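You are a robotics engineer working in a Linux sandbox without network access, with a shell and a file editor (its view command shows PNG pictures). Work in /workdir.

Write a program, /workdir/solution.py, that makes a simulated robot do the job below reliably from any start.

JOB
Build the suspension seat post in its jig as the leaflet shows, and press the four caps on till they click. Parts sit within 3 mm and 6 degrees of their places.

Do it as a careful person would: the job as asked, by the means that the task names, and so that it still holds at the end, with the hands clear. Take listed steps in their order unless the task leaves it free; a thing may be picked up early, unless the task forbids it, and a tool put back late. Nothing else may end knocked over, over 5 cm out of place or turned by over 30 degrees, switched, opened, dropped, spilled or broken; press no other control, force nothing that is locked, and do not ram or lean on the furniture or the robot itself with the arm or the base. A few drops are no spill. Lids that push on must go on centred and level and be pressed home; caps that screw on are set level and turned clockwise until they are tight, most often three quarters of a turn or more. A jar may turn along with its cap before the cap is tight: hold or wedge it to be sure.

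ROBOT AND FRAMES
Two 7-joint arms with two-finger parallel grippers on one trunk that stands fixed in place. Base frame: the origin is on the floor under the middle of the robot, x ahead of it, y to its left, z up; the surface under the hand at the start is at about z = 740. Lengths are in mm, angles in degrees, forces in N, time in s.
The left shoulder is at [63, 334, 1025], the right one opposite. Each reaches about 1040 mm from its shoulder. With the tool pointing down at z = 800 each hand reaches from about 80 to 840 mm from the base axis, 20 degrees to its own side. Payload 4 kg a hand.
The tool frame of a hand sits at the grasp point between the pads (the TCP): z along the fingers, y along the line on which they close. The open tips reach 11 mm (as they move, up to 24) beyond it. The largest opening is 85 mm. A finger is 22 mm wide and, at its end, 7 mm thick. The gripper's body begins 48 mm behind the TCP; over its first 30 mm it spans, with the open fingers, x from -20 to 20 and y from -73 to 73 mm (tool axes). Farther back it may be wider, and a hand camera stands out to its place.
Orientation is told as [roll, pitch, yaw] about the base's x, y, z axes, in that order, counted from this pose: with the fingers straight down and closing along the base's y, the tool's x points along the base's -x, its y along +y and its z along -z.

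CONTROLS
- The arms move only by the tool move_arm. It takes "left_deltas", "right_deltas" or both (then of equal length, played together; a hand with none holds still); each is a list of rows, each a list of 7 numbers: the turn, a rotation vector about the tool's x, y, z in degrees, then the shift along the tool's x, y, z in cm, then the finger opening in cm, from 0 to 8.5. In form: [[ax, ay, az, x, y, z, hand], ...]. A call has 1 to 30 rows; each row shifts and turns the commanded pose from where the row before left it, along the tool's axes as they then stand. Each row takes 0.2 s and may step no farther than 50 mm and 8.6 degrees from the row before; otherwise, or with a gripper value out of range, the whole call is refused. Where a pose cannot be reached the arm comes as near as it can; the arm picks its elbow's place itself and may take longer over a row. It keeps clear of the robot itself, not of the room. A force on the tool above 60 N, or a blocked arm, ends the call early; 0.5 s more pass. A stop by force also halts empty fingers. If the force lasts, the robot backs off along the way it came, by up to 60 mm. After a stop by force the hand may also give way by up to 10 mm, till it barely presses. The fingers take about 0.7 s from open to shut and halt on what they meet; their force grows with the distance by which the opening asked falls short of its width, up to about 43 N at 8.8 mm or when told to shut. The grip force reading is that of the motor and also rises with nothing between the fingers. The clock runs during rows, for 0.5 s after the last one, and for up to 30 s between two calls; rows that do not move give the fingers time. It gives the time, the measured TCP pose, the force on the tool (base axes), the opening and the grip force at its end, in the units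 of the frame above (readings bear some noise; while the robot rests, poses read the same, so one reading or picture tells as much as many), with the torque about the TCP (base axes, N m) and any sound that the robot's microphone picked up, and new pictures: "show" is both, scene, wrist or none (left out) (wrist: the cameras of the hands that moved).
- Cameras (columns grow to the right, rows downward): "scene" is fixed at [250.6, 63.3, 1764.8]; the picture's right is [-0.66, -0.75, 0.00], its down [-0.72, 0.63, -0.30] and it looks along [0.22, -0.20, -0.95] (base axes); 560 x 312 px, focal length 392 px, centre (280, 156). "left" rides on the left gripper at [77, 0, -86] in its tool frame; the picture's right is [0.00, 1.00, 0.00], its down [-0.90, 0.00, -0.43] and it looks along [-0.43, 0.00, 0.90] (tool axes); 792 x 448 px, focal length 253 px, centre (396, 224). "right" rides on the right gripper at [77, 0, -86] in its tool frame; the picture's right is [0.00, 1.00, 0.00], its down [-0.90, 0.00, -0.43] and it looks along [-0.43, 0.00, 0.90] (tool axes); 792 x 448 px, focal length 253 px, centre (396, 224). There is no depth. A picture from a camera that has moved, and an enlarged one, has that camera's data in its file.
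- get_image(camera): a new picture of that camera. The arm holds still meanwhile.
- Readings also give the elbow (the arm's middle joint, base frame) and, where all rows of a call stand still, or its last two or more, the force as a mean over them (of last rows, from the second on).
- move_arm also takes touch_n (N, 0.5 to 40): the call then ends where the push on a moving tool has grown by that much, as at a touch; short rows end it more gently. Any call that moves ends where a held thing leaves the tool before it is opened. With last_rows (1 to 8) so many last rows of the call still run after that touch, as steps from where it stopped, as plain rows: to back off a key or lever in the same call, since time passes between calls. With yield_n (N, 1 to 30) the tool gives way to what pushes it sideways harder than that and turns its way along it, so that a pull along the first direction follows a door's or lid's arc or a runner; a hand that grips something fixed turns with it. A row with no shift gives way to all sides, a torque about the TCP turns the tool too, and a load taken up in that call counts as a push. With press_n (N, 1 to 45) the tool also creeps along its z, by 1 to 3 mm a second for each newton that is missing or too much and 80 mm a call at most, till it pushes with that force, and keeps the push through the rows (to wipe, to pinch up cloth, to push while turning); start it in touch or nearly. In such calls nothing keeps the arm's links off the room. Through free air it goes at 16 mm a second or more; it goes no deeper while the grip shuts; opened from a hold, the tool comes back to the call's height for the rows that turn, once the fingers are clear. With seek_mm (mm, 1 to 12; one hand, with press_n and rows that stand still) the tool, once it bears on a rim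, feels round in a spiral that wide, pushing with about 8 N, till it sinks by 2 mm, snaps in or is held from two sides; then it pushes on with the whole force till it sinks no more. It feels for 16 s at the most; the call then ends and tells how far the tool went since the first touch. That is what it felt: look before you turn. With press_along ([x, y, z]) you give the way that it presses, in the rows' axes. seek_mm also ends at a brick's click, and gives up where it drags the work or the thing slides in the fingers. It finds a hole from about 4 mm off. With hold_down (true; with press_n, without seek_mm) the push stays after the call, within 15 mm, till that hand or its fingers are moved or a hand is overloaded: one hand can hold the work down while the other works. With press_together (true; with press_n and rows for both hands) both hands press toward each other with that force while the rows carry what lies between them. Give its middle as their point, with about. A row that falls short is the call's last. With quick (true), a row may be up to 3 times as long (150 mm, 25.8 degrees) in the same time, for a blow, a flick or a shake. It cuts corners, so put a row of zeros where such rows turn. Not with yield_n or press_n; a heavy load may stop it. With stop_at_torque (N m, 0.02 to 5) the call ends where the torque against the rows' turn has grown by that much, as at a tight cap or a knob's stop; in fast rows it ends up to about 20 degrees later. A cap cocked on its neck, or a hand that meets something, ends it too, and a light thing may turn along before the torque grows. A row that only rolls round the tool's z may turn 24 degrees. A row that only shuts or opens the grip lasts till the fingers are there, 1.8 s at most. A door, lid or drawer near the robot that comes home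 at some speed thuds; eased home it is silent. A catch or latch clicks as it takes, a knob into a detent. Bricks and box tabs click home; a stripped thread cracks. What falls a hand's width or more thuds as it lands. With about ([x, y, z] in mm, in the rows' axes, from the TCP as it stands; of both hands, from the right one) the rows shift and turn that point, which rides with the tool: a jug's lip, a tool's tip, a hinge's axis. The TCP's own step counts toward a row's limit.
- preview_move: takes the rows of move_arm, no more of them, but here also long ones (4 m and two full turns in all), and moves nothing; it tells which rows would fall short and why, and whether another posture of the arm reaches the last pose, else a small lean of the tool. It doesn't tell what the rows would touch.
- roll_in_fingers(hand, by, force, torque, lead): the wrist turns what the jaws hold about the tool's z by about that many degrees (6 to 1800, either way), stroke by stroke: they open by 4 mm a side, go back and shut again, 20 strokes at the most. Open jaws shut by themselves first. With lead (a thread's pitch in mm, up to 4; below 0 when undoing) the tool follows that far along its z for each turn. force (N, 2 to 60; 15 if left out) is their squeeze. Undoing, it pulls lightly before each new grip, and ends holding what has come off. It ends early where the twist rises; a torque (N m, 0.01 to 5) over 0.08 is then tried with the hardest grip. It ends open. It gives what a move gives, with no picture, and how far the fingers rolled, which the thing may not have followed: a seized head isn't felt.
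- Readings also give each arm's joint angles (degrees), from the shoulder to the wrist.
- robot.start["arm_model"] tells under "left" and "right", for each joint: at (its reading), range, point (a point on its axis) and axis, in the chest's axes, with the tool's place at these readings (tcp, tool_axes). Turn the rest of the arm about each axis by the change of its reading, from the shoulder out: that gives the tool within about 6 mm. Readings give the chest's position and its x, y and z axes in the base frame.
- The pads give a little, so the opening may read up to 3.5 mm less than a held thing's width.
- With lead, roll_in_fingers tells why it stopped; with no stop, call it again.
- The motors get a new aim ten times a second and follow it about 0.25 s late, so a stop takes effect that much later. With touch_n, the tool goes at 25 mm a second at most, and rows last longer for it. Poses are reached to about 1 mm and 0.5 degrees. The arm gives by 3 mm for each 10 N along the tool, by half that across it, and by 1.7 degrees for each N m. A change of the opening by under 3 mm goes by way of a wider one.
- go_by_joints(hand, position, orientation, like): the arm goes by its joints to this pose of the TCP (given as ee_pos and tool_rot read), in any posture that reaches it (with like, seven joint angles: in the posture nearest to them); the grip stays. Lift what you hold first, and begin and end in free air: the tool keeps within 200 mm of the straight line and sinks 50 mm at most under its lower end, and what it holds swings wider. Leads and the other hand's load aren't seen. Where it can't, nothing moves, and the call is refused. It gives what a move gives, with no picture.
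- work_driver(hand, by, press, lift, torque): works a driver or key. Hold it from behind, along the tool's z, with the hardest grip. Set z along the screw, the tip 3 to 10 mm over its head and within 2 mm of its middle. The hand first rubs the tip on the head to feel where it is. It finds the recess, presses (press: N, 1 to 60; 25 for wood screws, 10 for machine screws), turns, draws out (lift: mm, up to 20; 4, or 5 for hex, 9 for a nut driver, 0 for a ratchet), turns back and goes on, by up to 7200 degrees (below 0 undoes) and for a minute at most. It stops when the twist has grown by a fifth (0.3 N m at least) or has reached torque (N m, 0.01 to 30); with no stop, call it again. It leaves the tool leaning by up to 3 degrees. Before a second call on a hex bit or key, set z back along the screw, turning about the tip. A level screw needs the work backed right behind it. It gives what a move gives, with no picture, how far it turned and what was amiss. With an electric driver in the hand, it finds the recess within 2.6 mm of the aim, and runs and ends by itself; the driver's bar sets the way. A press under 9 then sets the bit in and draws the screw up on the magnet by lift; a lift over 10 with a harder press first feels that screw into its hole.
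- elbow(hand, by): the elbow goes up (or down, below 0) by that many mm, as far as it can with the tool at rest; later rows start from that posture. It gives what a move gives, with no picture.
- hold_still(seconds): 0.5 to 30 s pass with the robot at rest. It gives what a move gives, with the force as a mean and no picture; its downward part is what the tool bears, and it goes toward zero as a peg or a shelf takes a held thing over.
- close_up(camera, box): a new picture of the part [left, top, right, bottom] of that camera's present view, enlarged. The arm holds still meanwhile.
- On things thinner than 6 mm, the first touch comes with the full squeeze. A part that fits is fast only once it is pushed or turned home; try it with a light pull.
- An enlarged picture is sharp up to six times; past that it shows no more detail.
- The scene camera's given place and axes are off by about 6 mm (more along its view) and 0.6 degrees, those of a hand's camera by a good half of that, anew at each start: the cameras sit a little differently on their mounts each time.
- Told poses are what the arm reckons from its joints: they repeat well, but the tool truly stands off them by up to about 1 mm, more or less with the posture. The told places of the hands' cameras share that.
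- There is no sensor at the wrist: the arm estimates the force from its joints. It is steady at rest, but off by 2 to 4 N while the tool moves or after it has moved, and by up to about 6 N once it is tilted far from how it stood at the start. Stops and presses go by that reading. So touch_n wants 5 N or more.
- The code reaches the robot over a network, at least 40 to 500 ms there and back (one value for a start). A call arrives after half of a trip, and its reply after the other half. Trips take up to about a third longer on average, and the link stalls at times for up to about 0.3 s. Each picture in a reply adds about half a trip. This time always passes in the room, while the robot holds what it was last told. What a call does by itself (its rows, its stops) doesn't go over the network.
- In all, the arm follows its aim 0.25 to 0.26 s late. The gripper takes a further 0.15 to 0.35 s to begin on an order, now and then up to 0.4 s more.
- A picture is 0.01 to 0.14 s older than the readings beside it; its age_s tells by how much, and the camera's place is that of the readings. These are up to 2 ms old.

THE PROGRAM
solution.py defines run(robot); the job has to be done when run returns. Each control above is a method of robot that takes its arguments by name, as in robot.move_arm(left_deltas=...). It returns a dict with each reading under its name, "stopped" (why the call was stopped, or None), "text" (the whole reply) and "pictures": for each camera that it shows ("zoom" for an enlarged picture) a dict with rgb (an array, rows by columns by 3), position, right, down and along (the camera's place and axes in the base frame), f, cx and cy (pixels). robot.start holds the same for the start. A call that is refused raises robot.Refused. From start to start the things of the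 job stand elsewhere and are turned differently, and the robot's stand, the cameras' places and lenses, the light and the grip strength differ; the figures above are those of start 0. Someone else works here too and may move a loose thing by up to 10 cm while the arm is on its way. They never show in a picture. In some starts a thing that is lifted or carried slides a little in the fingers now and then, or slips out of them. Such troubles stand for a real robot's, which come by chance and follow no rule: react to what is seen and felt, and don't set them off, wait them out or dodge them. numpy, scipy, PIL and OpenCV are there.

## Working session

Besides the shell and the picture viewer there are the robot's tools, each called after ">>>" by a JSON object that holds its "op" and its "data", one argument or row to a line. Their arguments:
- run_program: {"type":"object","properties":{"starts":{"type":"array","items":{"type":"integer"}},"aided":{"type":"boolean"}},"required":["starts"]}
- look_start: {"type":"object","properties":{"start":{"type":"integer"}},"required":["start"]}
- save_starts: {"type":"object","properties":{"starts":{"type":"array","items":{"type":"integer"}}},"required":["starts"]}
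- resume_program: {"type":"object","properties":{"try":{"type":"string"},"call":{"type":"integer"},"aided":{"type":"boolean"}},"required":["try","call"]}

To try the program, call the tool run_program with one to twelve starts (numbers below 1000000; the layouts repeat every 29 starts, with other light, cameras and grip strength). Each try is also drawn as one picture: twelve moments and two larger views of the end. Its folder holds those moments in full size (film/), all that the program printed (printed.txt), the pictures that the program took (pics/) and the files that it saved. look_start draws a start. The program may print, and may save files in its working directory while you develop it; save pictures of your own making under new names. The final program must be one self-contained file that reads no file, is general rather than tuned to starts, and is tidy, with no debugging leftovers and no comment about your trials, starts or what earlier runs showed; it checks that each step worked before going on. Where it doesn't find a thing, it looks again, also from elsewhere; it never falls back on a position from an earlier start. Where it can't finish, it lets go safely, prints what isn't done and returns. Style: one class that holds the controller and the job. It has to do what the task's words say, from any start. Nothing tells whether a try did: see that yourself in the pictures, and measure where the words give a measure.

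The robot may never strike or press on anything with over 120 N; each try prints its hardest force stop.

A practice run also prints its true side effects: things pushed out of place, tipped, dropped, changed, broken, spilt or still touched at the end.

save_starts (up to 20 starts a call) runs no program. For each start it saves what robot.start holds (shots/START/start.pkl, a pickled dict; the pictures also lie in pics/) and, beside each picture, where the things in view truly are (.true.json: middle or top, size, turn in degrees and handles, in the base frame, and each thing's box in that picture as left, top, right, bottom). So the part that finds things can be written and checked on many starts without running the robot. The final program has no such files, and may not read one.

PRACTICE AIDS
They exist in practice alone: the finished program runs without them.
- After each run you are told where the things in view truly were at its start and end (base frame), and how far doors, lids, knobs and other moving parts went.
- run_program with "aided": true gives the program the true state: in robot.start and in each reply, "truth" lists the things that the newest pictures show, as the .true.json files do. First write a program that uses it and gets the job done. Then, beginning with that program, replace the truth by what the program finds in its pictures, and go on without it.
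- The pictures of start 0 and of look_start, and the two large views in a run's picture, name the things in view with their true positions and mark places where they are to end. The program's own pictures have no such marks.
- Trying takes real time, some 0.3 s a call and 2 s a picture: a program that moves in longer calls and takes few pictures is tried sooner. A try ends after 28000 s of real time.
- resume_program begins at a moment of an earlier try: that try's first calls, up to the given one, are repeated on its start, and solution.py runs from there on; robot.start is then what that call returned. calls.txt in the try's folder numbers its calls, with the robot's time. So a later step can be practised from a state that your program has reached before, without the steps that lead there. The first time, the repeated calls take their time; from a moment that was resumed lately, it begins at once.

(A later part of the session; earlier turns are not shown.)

```bash
cd /workdir && cat src/d_motion.py
```

```text
# ---------------------------------------------------------------- the arms

SIDE = dict(left=-1, right=1)
SHOULDER = {hand: np.array([63., -334 * side, 1025]) for hand, side in SIDE.items()}
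PARKING = {hand: tool_pose((280, -590 * side, 1020), -170 * side) for hand, side in SIDE.items()}
UPPER_ARM, FOREARM, HAND = 421, 314, 309
TRUNK = [block(-200, 110, -334, 334, TABLE_Z, 1100)]
TRUNK += [prism(arc(*at[:2], 85), TABLE_Z, 1100) for at in SHOULDER.values()]


def joints(hand, T):
    """Joint angles for tool poses with the elbow up, and how far they stay from their limits."""
    x, y, z = np.moveaxis(T[..., :3, 3] - HAND * T[..., :3, 2] - SHOULDER[hand], -1, 0)
    out, swing = np.hypot(x, y), np.arctan2(y, x)
    bend = (out ** 2 + z ** 2 - UPPER_ARM ** 2 - FOREARM ** 2) / (2 * UPPER_ARM * FOREARM)
    bend = np.arccos(np.clip(bend, -1, 1))
    lift = np.arctan2(out, z) - np.arctan2(np.sin(bend), UPPER_ARM / FOREARM + np.cos(bend))
    forearm = Rotation.from_euler('ZY', np.stack([swing, lift + bend], -1)).as_matrix()
    M = np.swapaxes(forearm, -1, -2) @ T[..., :3, :3]
    roll, spin = np.arctan2(M[..., 1, 2], M[..., 0, 2]), np.arctan2(M[..., 2, 1], -M[..., 2, 0])
    q = np.degrees([swing * SIDE[hand], lift, 0 * lift, bend, -roll * SIDE[hand],
                    np.arccos(np.clip(M[..., 2, 2], -1, 1)), np.pi - spin * SIDE[hand]])
    q[6] = wrap(q[6])
    spare = [q[3] - 14, 143 - q[3], 115 - abs(q[4]), q[5] - 14, 114 - q[5], 168 - abs(q[6])]
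    return q, np.min(spare, 0)


def to_polar(hand, T, last_joint):
    """A tool pose round the shoulder; the yaw is counted as the last joint has to turn."""
    x, y = T[:2, 3] - SHOULDER[hand][:2]
    swing = np.degrees(np.arctan2(y, x))
    yaw, tilt, roll = angles(T @ DOWNWARD)
    about = swing + SIDE[hand] * (last_joint + 180)
    return np.array([np.hypot(x, y), swing, T[2, 3], about + wrap(yaw - about), tilt, roll])


def from_polar(hand, p):
    x, y, _ = put(pose(SHOULDER[hand], p[1]), [p[0], 0, 0])
    return tool_pose((x, y, p[2]), *p[3:])


def eased(p):
    """The nearest polar pose that is upright and well within reach."""
    about = p[1] + np.sign(p[3] - p[1]) * np.clip(abs(p[3] - p[1]), 20, 340)
    far = np.sqrt(708 ** 2 - (max(p[2], 880) + HAND - 1025) ** 2)
    return np.array([np.clip(p[0], 275, far), p[1], p[2], about, 0, 0])


def shortfall(heights, T, cloud):
    """By how much a tool pose has to rise till its points are above the heights."""
    points = put(T, cloud)
    return np.max(height_at(heights, points) - points[:, 2])


def route(hand, start, end, heights, cloud):
    """Poses from above one polar pose to above another, at a height that clears everything."""
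    direct = abs(end[3] - start[3]) < 35 and abs(end[1] - start[1]) < 15
    stops = [start, end] if direct else [start, eased(start), eased(end), end]
    steps = [start]
    for a, b in zip(stops, stops[1:]):
        way = np.hypot(b[0] - a[0], np.radians(b[1] - a[1]) * max(a[0], b[0]))
        count = int(np.ceil(max(way / 32, norm(b[3:] - a[3:]) / 7.5) - .01))
        steps += list(np.linspace(a, b, count + 1)[1:])
    level = max(p[2] + shortfall(heights, from_polar(hand, p), cloud) for p in steps)
    return [from_polar(hand, np.r_[p[:2], max(z, level), p[3:]])
            for p, z in zip(steps, np.linspace(start[2], end[2], len(steps)))]


def subdivide(start, poses, step):
    """Poses so close together that each is one row."""
    path = []
    for a, b in zip([start] + poses, poses):
        x = untwist(inv(a) @ b)
        count = int(max(norm(x[:3]) / step, np.degrees(norm(x[3:])) / 8.2)) + 1
        path += [a @ twist(x * k / count) for k in range(1, count + 1)]
    return path


# ---------------------------------------------------------------- grips

# width in the fingers; point pinched; yaws of the tool there; how far the tips may pass that point;
# for round parts, the stretch of the axis that can be pinched and how much of it has to be
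GRIPS = dict(
    pin=Record(width=10, at=(0, 0, 32), yaws=[0], depths=(7, 4, 1, -2), axis=(10, 47, 7)),
    cap=Record(width=18, at=(0, 0, 6.3), yaws=[0], depths=(3.6, 2, .5, -1), axis=(.5, 10.8, 4)),
    damper=Record(width=38, at=(0, 0, 12.2), yaws=[0], depths=(4, 0, -4), axis=(3, 22, 8)),
    link=Record(width=20, at=(0, 0, 2.5), yaws=[90, -90], depths=(1.7,)),
    post=Record(width=27.2, at=(0, 85, 12.5), yaws=[90], depths=(8,)),
    cradle=Record(width=39, at=(-18, 7.5, 18), yaws=[0, 180], depths=(7,)))
OPEN_BY, RELEASE_BY = 13, 8

# The leaflet's steps: each part's place in the jig's frame.
LINK_PLACES = [((RECESSES[i] + RECESSES[i + 2]) / 2, 25) for i in (0, 1)]
STEPS = [('pin', pose((*at, -7))) for at in RECESSES]
STEPS += [('link', pose((*at, 0), yaw)) for at, yaw in LINK_PLACES]
STEPS += [('post', pose((-14.8, 31.7, 5))), ('cradle', pose((14.8, -31.7, 5), 180)),
          ('damper', pose((0, 0, 5)))]
STEPS += [('link', pose((*at, 30), yaw)) for at, yaw in LINK_PLACES]
STEPS += [('cap', pose((*at, 36))) for at in RECESSES]


@cache
def finger_cloud(width, opening):
    """Points on the fingers as they close from an opening to a width."""
    return np.vstack([skin(*box, 3.7) if box[1] < 12 else skin(*box, 6)
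                      for size in (width, opening) for box in finger_boxes(size)])


@cache
def holds(kind):
    """Ways to hold a part: its poses in the tool's frame, and their costs."""
    grip, found = GRIPS[kind], []
    tip = finger_reach(grip.width)
    pitches = range(-180, 180, 6) if kind in ROUND else [0]
    offsets = (0, 2.5, -2.5, 5, -5, 8, -8) if kind in ROUND + ('link',) else [0]
    for yaw, pitch, offset, depth in product(grip.yaws, pitches, offsets, grip.depths):
        hold = inv(tool_pose(grip.at, yaw, pitch) @ pose((offset, 0, depth - tip)))
        cost = 1.5 * abs(offset) + 2 * (grip.depths[0] - depth)
        if kind in ROUND:
            x, _, z = put(hold, np.outer(np.arange(*grip.axis[:2], .25), UP)).T
            pinched = np.sum((abs(x) < 10.5) & (z < tip - .5)) / 4
            x, _, z = put(hold, SHAPES[kind].solids[0]).T
            if pinched < grip.axis[2] or kind == 'pin' and np.any((abs(x) < 13) & (z < tip + 2)):
                continue
            cost += 50 * max(0, 1 - pinched / grip.axis[2] / 1.8)
        found.append((hold, cost))
    return [np.array(values) for values in zip(*found)]


def spins(kind):
    """The turns about its own axis that leave a part as it was."""
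    step = 15 if kind in ROUND else 180 if kind == 'link' else 360
    return np.array([pose(yaw=yaw) for yaw in range(0, 360, step)])


def tidied(kind, T):
    """The same place of a part, told with a round part's y level and a two-faced one's z up."""
    if kind in ('damper', 'link') and T[2, 2] < 0:
        T = T @ pose(UP * SHAPES[kind].height, tilt=180)
    if kind not in ROUND:
        return T
    tilt = lean(T) if 4 < lean(T) < 176 else round(lean(T) / 180) * 180
    return resting(kind, middle(kind, T), np.degrees(np.arctan2(T[1, 2], T[0, 2])), tilt)


def make_room(bodies):
    """Height maps of the solids: plain, widened in steps for the fingers, and for the hand."""
    heights = height_map(bodies)
    return Record(fingers=[heights] + [widen(heights, by) for by in (2, 4, 8)],
                  hand=widen(heights, 8) + 8)


def awkwardness(hand, tools):
    """Costs of tool poses by their lean and by the joints, there and higher up."""
    spare = np.minimum(joints(hand, tools)[1], joints(hand, raised(tools, 70))[1])
    slant, roll = 180 - lean(tools), np.degrees(np.arcsin(np.minimum(abs(tools[:, 2, 1]), 1)))
    cost = .5 * slant + roll + 1.2 * np.maximum(0, 18 - spare)
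    return np.where((spare > 0) & (slant < 58) & (roll < 32), cost, np.inf)


def tightness(room, tool, kind, opening):
    """The cost of a tool pose by how little room the fingers have; infinite where it collides."""
    width = GRIPS[kind].width
    cloud = finger_cloud(width, width + opening)
    if shortfall(room.hand, tool, HAND_SKIN) < 0:
        for heights, cost in zip(room.fingers[::-1], (0, 5, 20, 60)):
            if shortfall(heights, tool, cloud) < -.3:
                return cost
    return np.inf


def best_release(hand, kind, hold, goals, room, come_from, may_drop):
    """Cost and tool pose of the best way to leave a held part at one of some poses."""
    tools = np.reshape(goals, (-1, 4, 4)) @ inv(hold)
    cost = awkwardness(hand, tools) + .04 * abs(joints(hand, tools)[0][6] - come_from)
    best, width = (np.inf, None), GRIPS[kind].width
    for i in np.argsort(cost)[:40]:
        if cost[i] >= best[0]:
            break
        drop = 0
        if may_drop:
            cloud = finger_cloud(width, width + RELEASE_BY)
            drop = max(0, shortfall(room.fingers[0], tools[i], cloud) + 1)
        tool = raised(tools[i], drop)
        total = cost[i] + 8 * drop + tightness(room, tool, kind, RELEASE_BY)
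        if total < best[0] and drop < 6:
            best = total, tool
    return best


def free_spots(jig, heights, near):
    """Level, empty places on the board, the nearest first."""
    x, y = np.meshgrid(np.arange(BOARD[0] + 45, BOARD[1] - 40, 23.),
                       np.arange(BOARD[2] + 45, BOARD[3] - 40, 23.))
    spots = put(jig, np.c_[x.ravel(), y.ravel(), np.full(x.size, BOARD_Z - JIG_Z)])
    spots = spots[height_at(widen(heights, 32), spots) < BOARD_Z + 1]
    chosen = []
    for spot in spots[np.argsort(norm(spots - near, axis=1))]:
        if all(norm(spot - other) > 45 for other in chosen):
            chosen.append(spot)
    return chosen[:10]


def rests(hand, kind, on_side, spots, room):
    """Poses in which a part may be left on the spots so that it is easy to take up again."""
    if not on_side:
        return [pose(spot, yaw) for spot in spots for yaw in range(0, 360, 30)]
    goals = []
    for spot, yaw, side in product(spots, range(0, 360, 30), (1, -1)):
        again = tool_pose(spot + UP * 15, yaw, 45 * side) @ pose(-UP * 24)
        if awkwardness(hand, again[None]) < 42 and tightness(room, again, kind, OPEN_BY) < 10:
            goals.append(resting(kind, spot + UP * GRIPS[kind].width / 2, yaw, 90 * side))
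    return goals


def plan_pick(hand, part, goals, room, last_joint, may_drop):
    """The cheapest pair of a grip on a part and a release at one of the goals, or None."""
    poses, costs = holds(part.kind)
    goals = np.reshape(goals, (-1, 4, 4))
    steep = np.max(-goals[:, 2, :3] @ poses[:, 2, :3].T, 0, initial=-1)
    usable = steep > np.cos(np.radians(58 if may_drop else 26))
    poses, costs = poses[usable], costs[usable]
    tools = (part.pose @ spins(part.kind))[:, None] @ inv(poses)
    tools, which = tools.reshape(-1, 4, 4), np.tile(np.arange(len(poses)), len(tools))
    if not len(tools):
        return None
    turn = joints(hand, tools)[0][6]
    cost = costs[which] + awkwardness(hand, tools) + .04 * abs(turn - last_joint)
    best, releases = Record(cost=np.inf), {}
    for i in np.argsort(cost)[:1500]:
        if cost[i] >= best.cost:
            break
        total = cost[i] + tightness(room, tools[i], part.kind, OPEN_BY)
        if total < best.cost:
            hold = poses[which[i]]
            if which[i] not in releases:
                releases[which[i]] = best_release(hand, part.kind, hold, goals, room, turn[i],
                                                  may_drop)
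            extra, release = releases[which[i]]
            if total + extra < best.cost:
                best = Record(cost=total + extra, hand=hand, tool=tools[i], hold=hold,
                              release=release, rest=may_drop)
    return best if best.cost < np.inf else None
```

```bash
cd /workdir && cat src/e_job.py; cat dev/debug.py dev/mk.sh
```

```text
# ---------------------------------------------------------------- the job

class SeatPostBuilder:
    """Controls the arms and builds the post. A step that goes wrong raises RuntimeError."""

    def __init__(self, robot):
        self.robot = robot
        self.now = robot.start
        self.opening = dict.fromkeys(SIDE, 85.)
        self.lens = {hand: robot.start['pictures'][hand] for hand in SIDE}
        self.mount = {hand: inv(self.tool(hand)) @ told_camera(self.lens[hand]) for hand in SIDE}
        self.jig = {}          # the jig's pose as each arm reckons it
        self.hand = None       # the arm at work; the other one is parked
        self.held = None       # the part in its fingers
        self.leaflet = None
        self.clutter = []
        self.loose = []        # parts seen lying about
        self.refuted = []      # sightings that a close look did not bear out
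        self.built = {}        # poses of the parts in the jig, by step
        self.clicked = False

    # ------------------------------------------------------------ moving

    def tool(self, hand=None):
        hand = hand or self.hand
        return tool_pose(self.now[hand + '_ee_pos'], *self.now[hand + '_tool_rot'][::-1])

    def width(self):
        return self.now[self.hand + '_gripper_width']

    def last_joint(self, hand):
        return self.now[hand + '_joint angles'][6]

    def send(self, steps, **options):
        """One move of the arm at work, given as small twists in the tool's frame."""
        opening = self.opening[self.hand] / 10
        rows = [[*map(float, np.r_[np.degrees(x[3:]), x[:3] / 10, opening])] for x in steps]
        self.now = self.robot.move_arm(**{self.hand + '_deltas': rows}, **options)
        heard = [line for line in self.now['text'].splitlines() if line.startswith('heard')]
        self.clicked |= any(word in line for line in heard for word in ('snap', 'click'))
        if self.held and self.width() < GRIPS[self.held.kind].width - 6:
            part, self.held = self.held, None
            part.pose = self.tool() @ part.hold
            self.loose.append(Record(kind=part.kind, pose=part.pose, score=1, lost=True))
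            raise RuntimeError(f'the {part.kind} slipped out of the fingers')
        if self.now['stopped'] and not options:
            raise RuntimeError(f'the arm was stopped: {self.now["stopped"]}')

    def follow(self, poses, step=None, **options):
        """Moves the tool through poses; with options it may stop short of the last."""
        while poses:
            path = [self.tool()] + subdivide(self.tool(), poses, step or (33 if self.held else 45))
            self.send([untwist(inv(a) @ b) for a, b in zip(path[:30], path[1:])], **options)
            poses = [] if self.now['stopped'] else path[31:]

    def reach(self, poses):
        """Follows poses through free air and makes sure that the tool is at the last one."""
        self.follow(poses)
        shift, turn = apart(self.tool(), poses[-1])
        if shift > 12 or turn > 6:
            raise RuntimeError('the arm does not reach its aim')
        if shift > .7 or turn > .5:
            self.follow(poses[-1:])

    def travel(self, T, exact=True):
        """Goes over all that stands in the way to a pose, or if not exact, to as low as is safe."""
        cloud = [HAND_SKIN, finger_cloud(20, round(max(20, self.opening[self.hand], self.width())))]
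        if self.held:
            cloud += solids(self.held.kind, self.held.hold)
        start = to_polar(self.hand, self.tool(), self.last_joint(self.hand))
        end = to_polar(self.hand, T, joints(self.hand, T)[0][6])
        heights = widen(height_map(self.obstacles()), 14) + 17
        self.reach(route(self.hand, start, end, heights, np.vstack(cloud)) + [T] * exact)

    def lower(self, T, step, force):
        """Goes down to a pose until it touches; tells how far above it the tool stopped."""
        self.follow([T], step, touch_n=force)
        return self.tool()[2, 3] - T[2, 3]

    def press(self, force, **options):
        down = [*map(float, -self.tool()[2, :3])]
        self.send(np.zeros((5, 6)), press_n=force, press_along=down, **options)

    def set_fingers(self, opening):
        self.opening[self.hand] = opening
        self.send(np.zeros((1, 6)))

    def let_go(self):
        width, self.held = self.width(), None
        self.set_fingers(min(85, width + RELEASE_BY + 1))

    def use(self, hand):
        """Makes an arm the one at work, after parking the other."""
        if self.hand not in (hand, None):
            self.travel(PARKING[self.hand])
        self.hand = hand

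    def unfold(self):
        """Brings both arms from any posture to their parking places, elbows up."""
        waiting = ['right', 'left']
        for hand in waiting * 2:
            T = PARKING[hand]
            try:
                if hand in waiting:
                    self.now = self.robot.go_by_joints(
                        hand=hand, position=T[:3, 3].tolist(), like=joints(hand, T)[0].tolist(),
                        orientation=angles(T @ DOWNWARD)[::-1].tolist())
                    waiting.remove(hand)
            except self.robot.Refused:
                continue
        for self.hand in waiting:
            self.travel(PARKING[self.hand])

    # ------------------------------------------------------------ what is where

    def frame(self):
        return self.jig.get(self.hand, next(iter(self.jig.values())))

    def assembly(self):
        return [body for step in self.built
                for body in solids(STEPS[step][0], self.frame() @ STEPS[step][1])]

    def fixed(self):
        return [put(self.frame(), body) for body in SLABS + FIXTURES] + self.assembly()

    def obstacles(self, but=None):
        bodies = self.fixed() + self.clutter if self.jig else []
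        bodies += [body for part in self.loose if part is not but and not part.lost
                   for body in solids(part.kind, part.pose)]
        return bodies + (solids('leaflet', self.leaflet) if self.leaflet is not None else [])

    def ground(self):
        return widen(height_map(self.fixed()), -2)

    def missing(self, kind):
        return NEEDED[kind] - sum(STEPS[step][0] == kind for step in self.built)

    # ------------------------------------------------------------ looking

    def picture(self, at, span):
        """A view from the working hand, enlarged to so many mm round a point."""
        lens, tool = self.lens[self.hand], self.tool()
        camera, size = tool @ self.mount[self.hand], np.array(np.shape(lens['rgb'])[1::-1])
        q = put(inv(camera), at)
        box = np.round(size * np.clip(lens['f'] * span / q[2] / size[0], 1 / 6, 1))
        corner = np.array([lens['cx'], lens['cy']]) + lens['f'] * q[:2] / q[2] - box / 2
        corner = np.clip(np.round(corner), 0, size - box)
        reply = self.robot.close_up(camera=self.hand, box=[*map(int, np.r_[corner, corner + box])])
        fingers = [put(tool, block(*part)) for part in finger_boxes(self.width())]
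        view = make_view(reply['pictures']['zoom'], camera, q[2], fingers)
        view.tool, view.hand = tool, self.hand
        return view

    def look_from(self, at, yaw, height, slant, span):
        """Brings the camera to a height over a point, set back by a slant, and takes a picture."""
        T = tool_pose(put(pose(at, yaw), [height * np.tan(np.radians(slant)) - 77, 0, height - 86]),
                      yaw)
        polar = eased(to_polar(self.hand, T, joints(self.hand, T)[0][6]))
        self.travel(from_polar(self.hand, polar), exact=False)
        return self.picture(at, span)

    def find_board(self):
        """The jig's rough pose: from the first pictures, or else from others, taken higher up."""
        views = [make_view(picture, told_camera(picture), 400)
                 for picture in self.robot.start['pictures'].values()]
        for hand in ('left', 'right', None):
            score, jig = find_board(views)
            if score > .7:
                return jig
            if hand:
                self.use(hand)
                yaw = -90 * SIDE[hand]
                views.append(self.look_from((450, -200 * SIDE[hand], TABLE_Z), yaw, 460, 10, 2000))
        raise RuntimeError('the work board is not to be seen')

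    def sweep(self, hand, height=400, shift=0, turn=0):
        """Pictures of this arm's half of the table, from its far end to the jig."""
        self.use(hand)
        jig, side = self.frame(), -SIDE[hand]
        return [self.look_from(put(jig, [80 + shift, 22 + side * y, -14]),
                               angles(jig)[0] + side * (90 + turn), height, 9, 570)
                for y in (400, 240, 80)]

    def calibrate(self, far_view):
        """Finds the hand camera's true place, and the jig's, from five views of the jig."""
        hand, side = self.hand, -SIDE[self.hand]
        score, T = locate_jig(far_view, self.frame())
        sightings = [(far_view, T)] if score > .45 else []
        jig = pose((*T[:2, 3], JIG_Z), angles(T)[0]) if sightings else self.frame()
        swing = to_polar(hand, jig, 0)[1]
        for yaw, height, slant in (100, 200, 20), (180, 260, 25), (180, 170, 8), (260, 200, 20):
            view = self.look_from(jig[:3, 3], swing + side * yaw, height, slant, height * 1.25)
            score, T = locate_jig(view, jig)
            sightings += [(view, T)] if score > .45 else []
        if len(sightings) < 3:
            raise RuntimeError('the jig is not to be seen clearly')
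        self.mount[hand], self.jig[hand] = calibrate(sightings, self.mount[hand], jig)

    def get_ready(self):
        """Finds the jig, the leaflet's stand and the parts."""
        self.unfold()
        self.jig = dict(rough=self.find_board())
        views, wide = [], []
        for hand in ('left', 'right'):
            views += self.sweep(hand)
            wide.append(self.picture(self.frame()[:3, 3], 5000))
            self.calibrate(views[-1])
            self.jig.pop('rough', None)
        for view in views + wide:
            view.camera = view.tool @ self.mount[view.hand]
        score, leaflet = find_leaflet(wide, self.frame())
        self.leaflet = leaflet if score > .4 else None
        self.take_stock(views)

    def take_stock(self, views):
        """Searches pictures for the parts that are not known for sure, the large ones first."""
        ground = self.ground()
        for view in views:
            register(view, self.jig[view.hand])
            self.clutter += clutter(view)
        for kinds, view in product(SEARCH_ORDER, views):
            sure = [part for part in self.loose if not part.lost
                    and part.score > SHAPES[part.kind].likely + .25 * (part.kind in ROUND)]
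            known = self.assembly() + [body for part in sure for body in solids(part.kind, part.pose)]
            if self.leaflet is not None:
                known += solids('leaflet', refine([view], 'leaflet', self.leaflet,
                                                  (3, 3, .3, .1, .1, .5), (6, 3, 2))[1])
            kinds = [kind for kind in kinds
                     if sum(part.kind == kind for part in sure) < self.missing(kind)]
            found = search(view, kinds, self.jig[view.hand], ground, known) if kinds else []
            self.loose = merge(self.loose, [part for part in found if part.score > .6 or all(
                norm(middle(part.kind, part.pose) - at) > 12 for at in self.refuted)])
        self.loose = [part for i, part in enumerate(self.loose) if part.score > .6 or sum(
            other.kind == part.kind for other in self.loose[:i]) < self.missing(part.kind)]

    def find(self, kind):
        """The loose parts of a kind; where there is none, it searches, ever more widely."""
        for lost in [part for part in self.loose if part.lost]:
            self.loose.remove(lost)
            self.search_near(middle(lost.kind, lost.pose))
        other = 'left' if self.hand == 'right' else 'right'
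        for how in (400, 0, 0), (330, 50, 25), (330, -50, -25), None:
            for hand in (self.hand, other):
                parts = [part for part in self.loose if part.kind == kind]
                if parts:
                    return parts
                if how:
                    self.take_stock(self.sweep(hand, *how))
        raise RuntimeError(f'no loose {kind} is to be found')

    def search_near(self, at):
        """Looks anew at the surroundings of a point, from two sides."""
        at = np.r_[at[:2], BOARD_Z]
        swing = to_polar(self.hand, pose(at), 0)[1]
        self.loose = [part for part in self.loose
                      if norm((middle(part.kind, part.pose) - at)[:2]) > 110 or part.kind == 'post']
        self.take_stock([self.look_from(at, swing - SIDE[self.hand] * yaw, 290, 14, 480)
                         for yaw in (110, 200)])

    def inspect(self, part, grip):
        """Measures a loose part from close by, and from two sides unless it stands plainly."""
        kind, ground = part.kind, self.ground()
        at, yaw = middle(kind, part.pose), angles(grip @ DOWNWARD)[0]
        span, radius = 4 * SHAPES[kind].span + 70, SHAPES[kind].span / 2 + 12
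        height = {'pin': 205, 'post': 215}.get(kind, 190)
        views = [self.look_from(at, yaw, height, 5 if kind == 'post' else 21, span)]
        score, T = best_fit(views, kind, at, radius, ground)
        around = height_at(ground, middle(kind, T if score else part.pose) + SURROUNDINGS)
        plain = lean(T) < 2 and (np.ptp(around) < 3 or kind not in ROUND) if score else False
        if not plain or score < SHAPES[kind].likely + .15:
            turn = -70 * SIDE[self.hand] * (1 if self.last_joint(self.hand) * 1 > 0 else -1)
            views.append(self.look_from(at, yaw + turn, height, 21, span))
            score, T = max((best_fit(order, kind, at, radius, ground)
                            for order in (views, views[::-1])), key=lambda fit: fit[0])
        if score < SHAPES[kind].likely + .08 or not stands_out(views[0], kind, T):
            self.refuted.append(at)
            part.lost = True
            raise RuntimeError(f'the {kind} is not where it was seen')
        part.pose, part.score = tidied(kind, T), max(score, .7)

    # ------------------------------------------------------------ handling

    def plan(self, part, place):
        """The best grip for bringing a part to its place, or for turning it up on the way."""
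        bodies = self.obstacles(but=part)
        room, kind = make_room(bodies + TRUNK), part.kind
        part.pose = tidied(kind, part.pose)
        spots = free_spots(self.frame(), room.fingers[0], middle(kind, part.pose))
        best = None
        for detour in (0, 70, 140) if kind in ROUND else (0,):
            for hand in SIDE:
                extra = detour + 15 * (hand != self.hand)
                if best and best.cost < extra + 20 or detour == 140 and lean(part.pose) < 100:
                    continue
                goals = (rests(hand, kind, detour == 140, spots, room) if detour
                         else self.jig[hand] @ place @ spins(kind))
                plan = plan_pick(hand, part, goals, room, self.last_joint(hand), detour > 0)
                if plan and (not best or plan.cost + extra < best.cost):
                    best, plan.cost = plan, plan.cost + extra
        return best

    def take(self, part, plan):
        """Closes the fingers on a loose part."""
        grip = GRIPS[part.kind]
        self.opening[self.hand] = grip.width + OPEN_BY
        self.travel(raised(plan.tool, 42))
        gap = self.lower(plan.tool, 5, 8)
        if gap > 2.5:
            raise RuntimeError(f'the fingers met something above the {part.kind}')
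        if self.now['stopped']:
            self.follow([raised(self.tool(), .8)])
        self.set_fingers(0)
        if not -4 < self.width() - grip.width < 2.5:
            self.let_go()
            raise RuntimeError(f'the fingers did not close on the {part.kind}')
        hold = inv(self.tool()) @ plan.tool @ plan.hold
        self.loose.remove(part)
        self.held = Record(kind=part.kind, hold=pose((hold - plan.hold)[:3, 3] * [1, 0, 1]) @ plan.hold)

    def line_up(self, goal):
        """Carries the held part to just above a pose and measures how it sits in the fingers."""
        held = self.held
        outline = np.vstack(solids(held.kind, goal))
        clear = np.max(height_at(widen(height_map(self.obstacles()), 6), outline) - outline[:, 2])
        self.travel(raised(goal @ inv(held.hold), clear + 14))
        span = 2 * SHAPES[held.kind].span + 115
        view = self.picture(middle(held.kind, self.tool() @ held.hold), span)
        score, hold = locate_held(view, held.kind, held.hold)
        if score > .25:
            held.hold = hold
        return view, clear + 6

    def set_down(self, goal):
        """Leaves the held part on the board."""
        held = self.held
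        self.line_up(goal)
        tool = goal @ inv(held.hold)
        self.reach([raised(tool, 12)])
        self.lower(raised(tool, -3), 2, 6)
        if self.now['stopped']:
            self.follow([raised(self.tool(), .5)])
        self.let_go()
        self.loose.append(Record(kind=held.kind, pose=goal, score=1, lost=False))
        self.follow([raised(self.tool(), 45)], 15)

    def insert(self, step, goal):
        """Lowers the held part into its place, and lets go once it is down."""
        kind = self.held.kind
        for attempt in range(3):
            view, clear = self.line_up(goal)
            hidden = self.assembly() + solids(kind, view.tool @ self.held.hold)
            jig = refine([without(view, cover(view, hidden, 4))], 'jig', self.frame(),
                         (.5, .5, .2, .02, .02, .25), (1.5, .8))[1]
            tool = jig @ inv(self.frame()) @ goal @ inv(self.held.hold)
            self.reach([raised(tool, clear)])
            self.clicked = False
            gap = self.lower(raised(tool, -5), 3, 7) - 5
            if gap > 3.5 and attempt and not self.clicked:
                self.press(12, seek_mm=4)
            elif kind == 'cap' and gap < 6:
                self.press(25)
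            gap = self.tool()[2, 3] - tool[2, 3]
            if gap < 3.5 or self.clicked:
                self.let_go()
                self.built[step] = goal
                return
            self.follow([raised(self.tool(), clear + 8 - gap)], 6)
        raise RuntimeError(f'the {kind} does not go into its place')

    def press_cap(self, goal):
        """Pushes on a cap with the shut fingertips."""
        yaw = angles(self.tool() @ DOWNWARD)[0]
        tool = tool_pose(put(goal, UP * (SHAPES['cap'].height + finger_reach(0))), yaw)
        self.travel(raised(tool, 14))
        self.set_fingers(0)
        self.lower(raised(tool, -3), 2, 6)
        self.press(40)

    def is_seated(self, step):
        """Looks whether a part lies in its place."""
        kind, place = STEPS[step]
        goal = self.frame() @ place
        self.travel(raised(self.tool(), 62), exact=False)
        view = self.picture(middle(kind, goal), 4 * SHAPES[kind].span + 70)
        score, T = refine([view], kind, goal, (1, 1, .5, 1, 1, 1))
        return score > .25 and norm(middle(kind, T) - middle(kind, goal)) < 3

    def advance(self, step):
        """Takes a part for a step, and either fits it or turns it up for the next try."""
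        kind, place = STEPS[step]
        for part in self.find(kind):
            plan = self.plan(part, place)
            if plan:
                break
        self.use(plan.hand if plan else self.hand)
        self.inspect(part, plan.tool if plan else self.tool())
        hand, plan = self.hand, self.plan(part, place)
        if not plan:
            raise RuntimeError(f'the fingers have no room at the {kind}')
        if plan.hand != hand:
            self.use(plan.hand)
            self.inspect(part, plan.tool)
            plan = self.plan(part, place)
            if not plan or plan.hand != self.hand:
                return
        self.take(part, plan)
        if plan.rest:
            return self.set_down(plan.release @ plan.hold)
        self.insert(step, plan.release @ plan.hold)
        if kind == 'cap' and not self.clicked:
            self.press_cap(self.built[step])
        if not (self.is_seated(step) or self.clicked):
            self.loose.append(Record(kind=kind, pose=self.built.pop(step), score=1, lost=True))
            raise RuntimeError(f'the {kind} is not in its place')

    def free_hand(self):
        """Sets down what the hand holds, if it can on a free spot, and lifts the hand."""
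        if self.held:
            kind, room = self.held.kind, make_room(self.obstacles() + TRUNK)
            spots = free_spots(self.frame(), room.fingers[0], self.tool()[:3, 3])
            goals = rests(self.hand, kind, False, spots, room)
            tool = best_release(self.hand, kind, self.held.hold, goals, room, 0, True)[1]
            if tool is not None:
                self.set_down(tool @ self.held.hold)
        self.follow([raised(self.tool(), 30)], 15)

    def build(self):
        self.get_ready()
        for step in range(len(STEPS)):
            for _ in range(10):
                try:
                    if self.held:
                        self.free_hand()
                    self.advance(step)
                except (RuntimeError, self.robot.Refused) as trouble:
                    print(f'Step {step + 1}: {trouble}.')
                if step in self.built:
                    break
            else:
                raise RuntimeError(f'the {STEPS[step][0]} could not be fitted')

    def run(self):
        try:
            self.build()
            print('The seat post is built and its four caps are on.')
        except (RuntimeError, self.robot.Refused) as trouble:
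            left = ', '.join(kind for step, (kind, _) in enumerate(STEPS) if step not in self.built)
            print(f'Not finished: {trouble}. Still to be fitted: {left}.')
        try:
            if self.held:
                self.free_hand()
            self.use(None)
        except (RuntimeError, self.robot.Refused) as trouble:
            print(f'The arm is not parked: {trouble}.')


def run(robot):
    SeatPostBuilder(robot).run()


# ======== development only ========
import pickle as _pk, time as _time, traceback as _tb
_K={'pivot pin':'pin','pin cap':'cap','rubber damper':'damper','red link':'link','seat post':'post','saddle cradle':'cradle'}
_B=SeatPostBuilder; _LOG=open('log.txt','w'); _V=[]; _TR=[None]
def _l(*a): print(*a,file=_LOG,flush=True)
def _f(T): return '%s %s'%(T[:3,3].round(1),angles(T).round(1))
def _err(kind,T):
    if not _TR[0] or T is None: return ''
    c=put(T,{'post':[0,115.5,12.5],'cradle':[0,6.5,12.5]}.get(kind,UP*SHAPES[kind].height/2))
    L=[(norm(c-t['centre']),t) for t in _TR[0] if _K.get(t['name'])==kind]
    if not L: return 'notruth'
    d,t=min(L,key=lambda r:r[0]); return 'ERR %s tilt %.0f/%s'%((c-t['centre']-[0,0,.5]).round(1),lean(T),t['tilt'])
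class _R:
    def __init__(s,r): s.r=r; s.start=r.start; s.Refused=r.Refused
    def __getattr__(s,n):
        def f(**k):
            out=getattr(s.r,n)(**k)
            if n=='close_up': _TR[0]=out.get('truth'); s.pic=out['pictures']['zoom']
            if n=='move_arm':
                h='left' if 'left_deltas' in k else 'right'; o={a:b for a,b in k.items() if 'deltas' not in a and a!='press_along'}
                ex=[l for l in out['text'].split('\n') if l and not l.startswith(('left_','right_','time','chest','stopped'))]
                if o or ex or out['stopped']: _l('     mv',out['time'],o,out[h+'_ee_pos'],'F',out[h+'_contact_force'],'w',out[h+'_gripper_width'],(out['stopped'] or '')[:60],str(ex)[:200] if ex else '')
            return out
        return f
def _wrap(name,after):
    g=getattr(_B,name)
    def f(self,*a,**k):
        t=_time.process_time()
        try: r=g(self,*a,**k)
        except RuntimeError as e:
            _l('  !!',name,self.now['time'],e); raise
        after(self,r,*a,**k); return r
    setattr(_B,name,f)
def _pic(s,v,at,span):
    p={k:x for k,x in s.robot.pic.items() if k!='rgb'}; p['jpg']=cv2.imencode('.png',v.rgb)[1]
    v.n=len(_V); _V.append(dict(pic=p,camera=v.camera.copy(),tool=v.tool,hand=v.hand,width=s.width(),at=np.array(at),truth=_TR[0],time=s.now['time'],fits=[],built=dict(s.built),jig=dict(s.jig)))
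_wrap('picture',_pic)
_wrap('calibrate',lambda s,r,v:_l('cal',s.hand,s.now['time'],_f(s.jig[s.hand])))
_wrap('take_stock',lambda s,r,v:_l('stock',s.now['time'],'pic',len(_V),' '.join('%s%d%s/%d'%(p.kind,p.score*100,middle(p.kind,p.pose).round().astype(int),lean(p.pose)) for p in s.loose)))
_wrap('plan',lambda s,r,p,pl:_l('  plan',p.kind,_f(p.pose),'->',r and '%s cost %.0f rest %s pick %s put %s'%(r.hand,r.cost,r.rest,angles(r.tool@DOWNWARD).round(),angles(r.release@DOWNWARD).round())))
def _ins(s,r,p,g): _l('  inspect',p.kind,'pic',len(_V)-1,'%.2f'%_S[0],_f(p.pose),_err(p.kind,p.pose)); _V[-1]['fits'].append((p.kind,p.pose))
_wrap('inspect',_ins)
_wrap('take',lambda s,r,p,pl:_l('  took',s.now['time'],s.width(),_f(s.held.hold)))
_wrap('insert',lambda s,r,st,g:_l('DONE step',st,STEPS[st][0],s.now['time'],'click' if s.clicked else '','cpu %.0f'%_time.process_time()))
_wrap('is_seated',lambda s,r,st:_l('  seated',r,'pic',len(_V)-1,'%.2f'%_S[1],_err(STEPS[st][0],s.frame()@STEPS[st][1])))
for _n in ('reach','set_down','find','search_near'): _wrap(_n,lambda *a,**k:0)
_S=[0,0]; _bf=best_fit; _lh=locate_held; _rf=refine
def best_fit(*a): r=_bf(*a); _S[0]=r[0]; return r
def refine(*a,**k): r=_rf(*a,**k); _S[1]=r[0]; return r
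def locate_held(v,kind,hold):
    r=_lh(v,kind,hold); c=UP*SHAPES[kind].height/2
    _l('  held',kind,'pic',v.n,'%.2f'%r[0],'shift',(put(r[1],c)-put(hold,c)).round(1),'turn',np.degrees(untwist(r[1]@inv(hold))[3:]).round(1),_err(kind,v.tool@r[1]),'prior',_err(kind,v.tool@hold))
    _V[v.n]['fits']+=[(kind,v.tool@r[1])]; _V[v.n]['hold']=hold; return r
def run(robot):
    np.set_printoptions(suppress=True,linewidth=200)
    try: _B(_R(robot)).run()
    except Exception: _l(_tb.format_exc()); print(_tb.format_exc()[-700:])
    _pk.dump(_V,open('views.pkl','wb'))
cd /workdir; if [ "$1" = clean ]; then cat src/[a-z]_*.py > solution.py; else cat src/[a-z]_*.py dev/debug.py > solution.py; fi; python -m py_compile solution.py && wc -l solution.py
```

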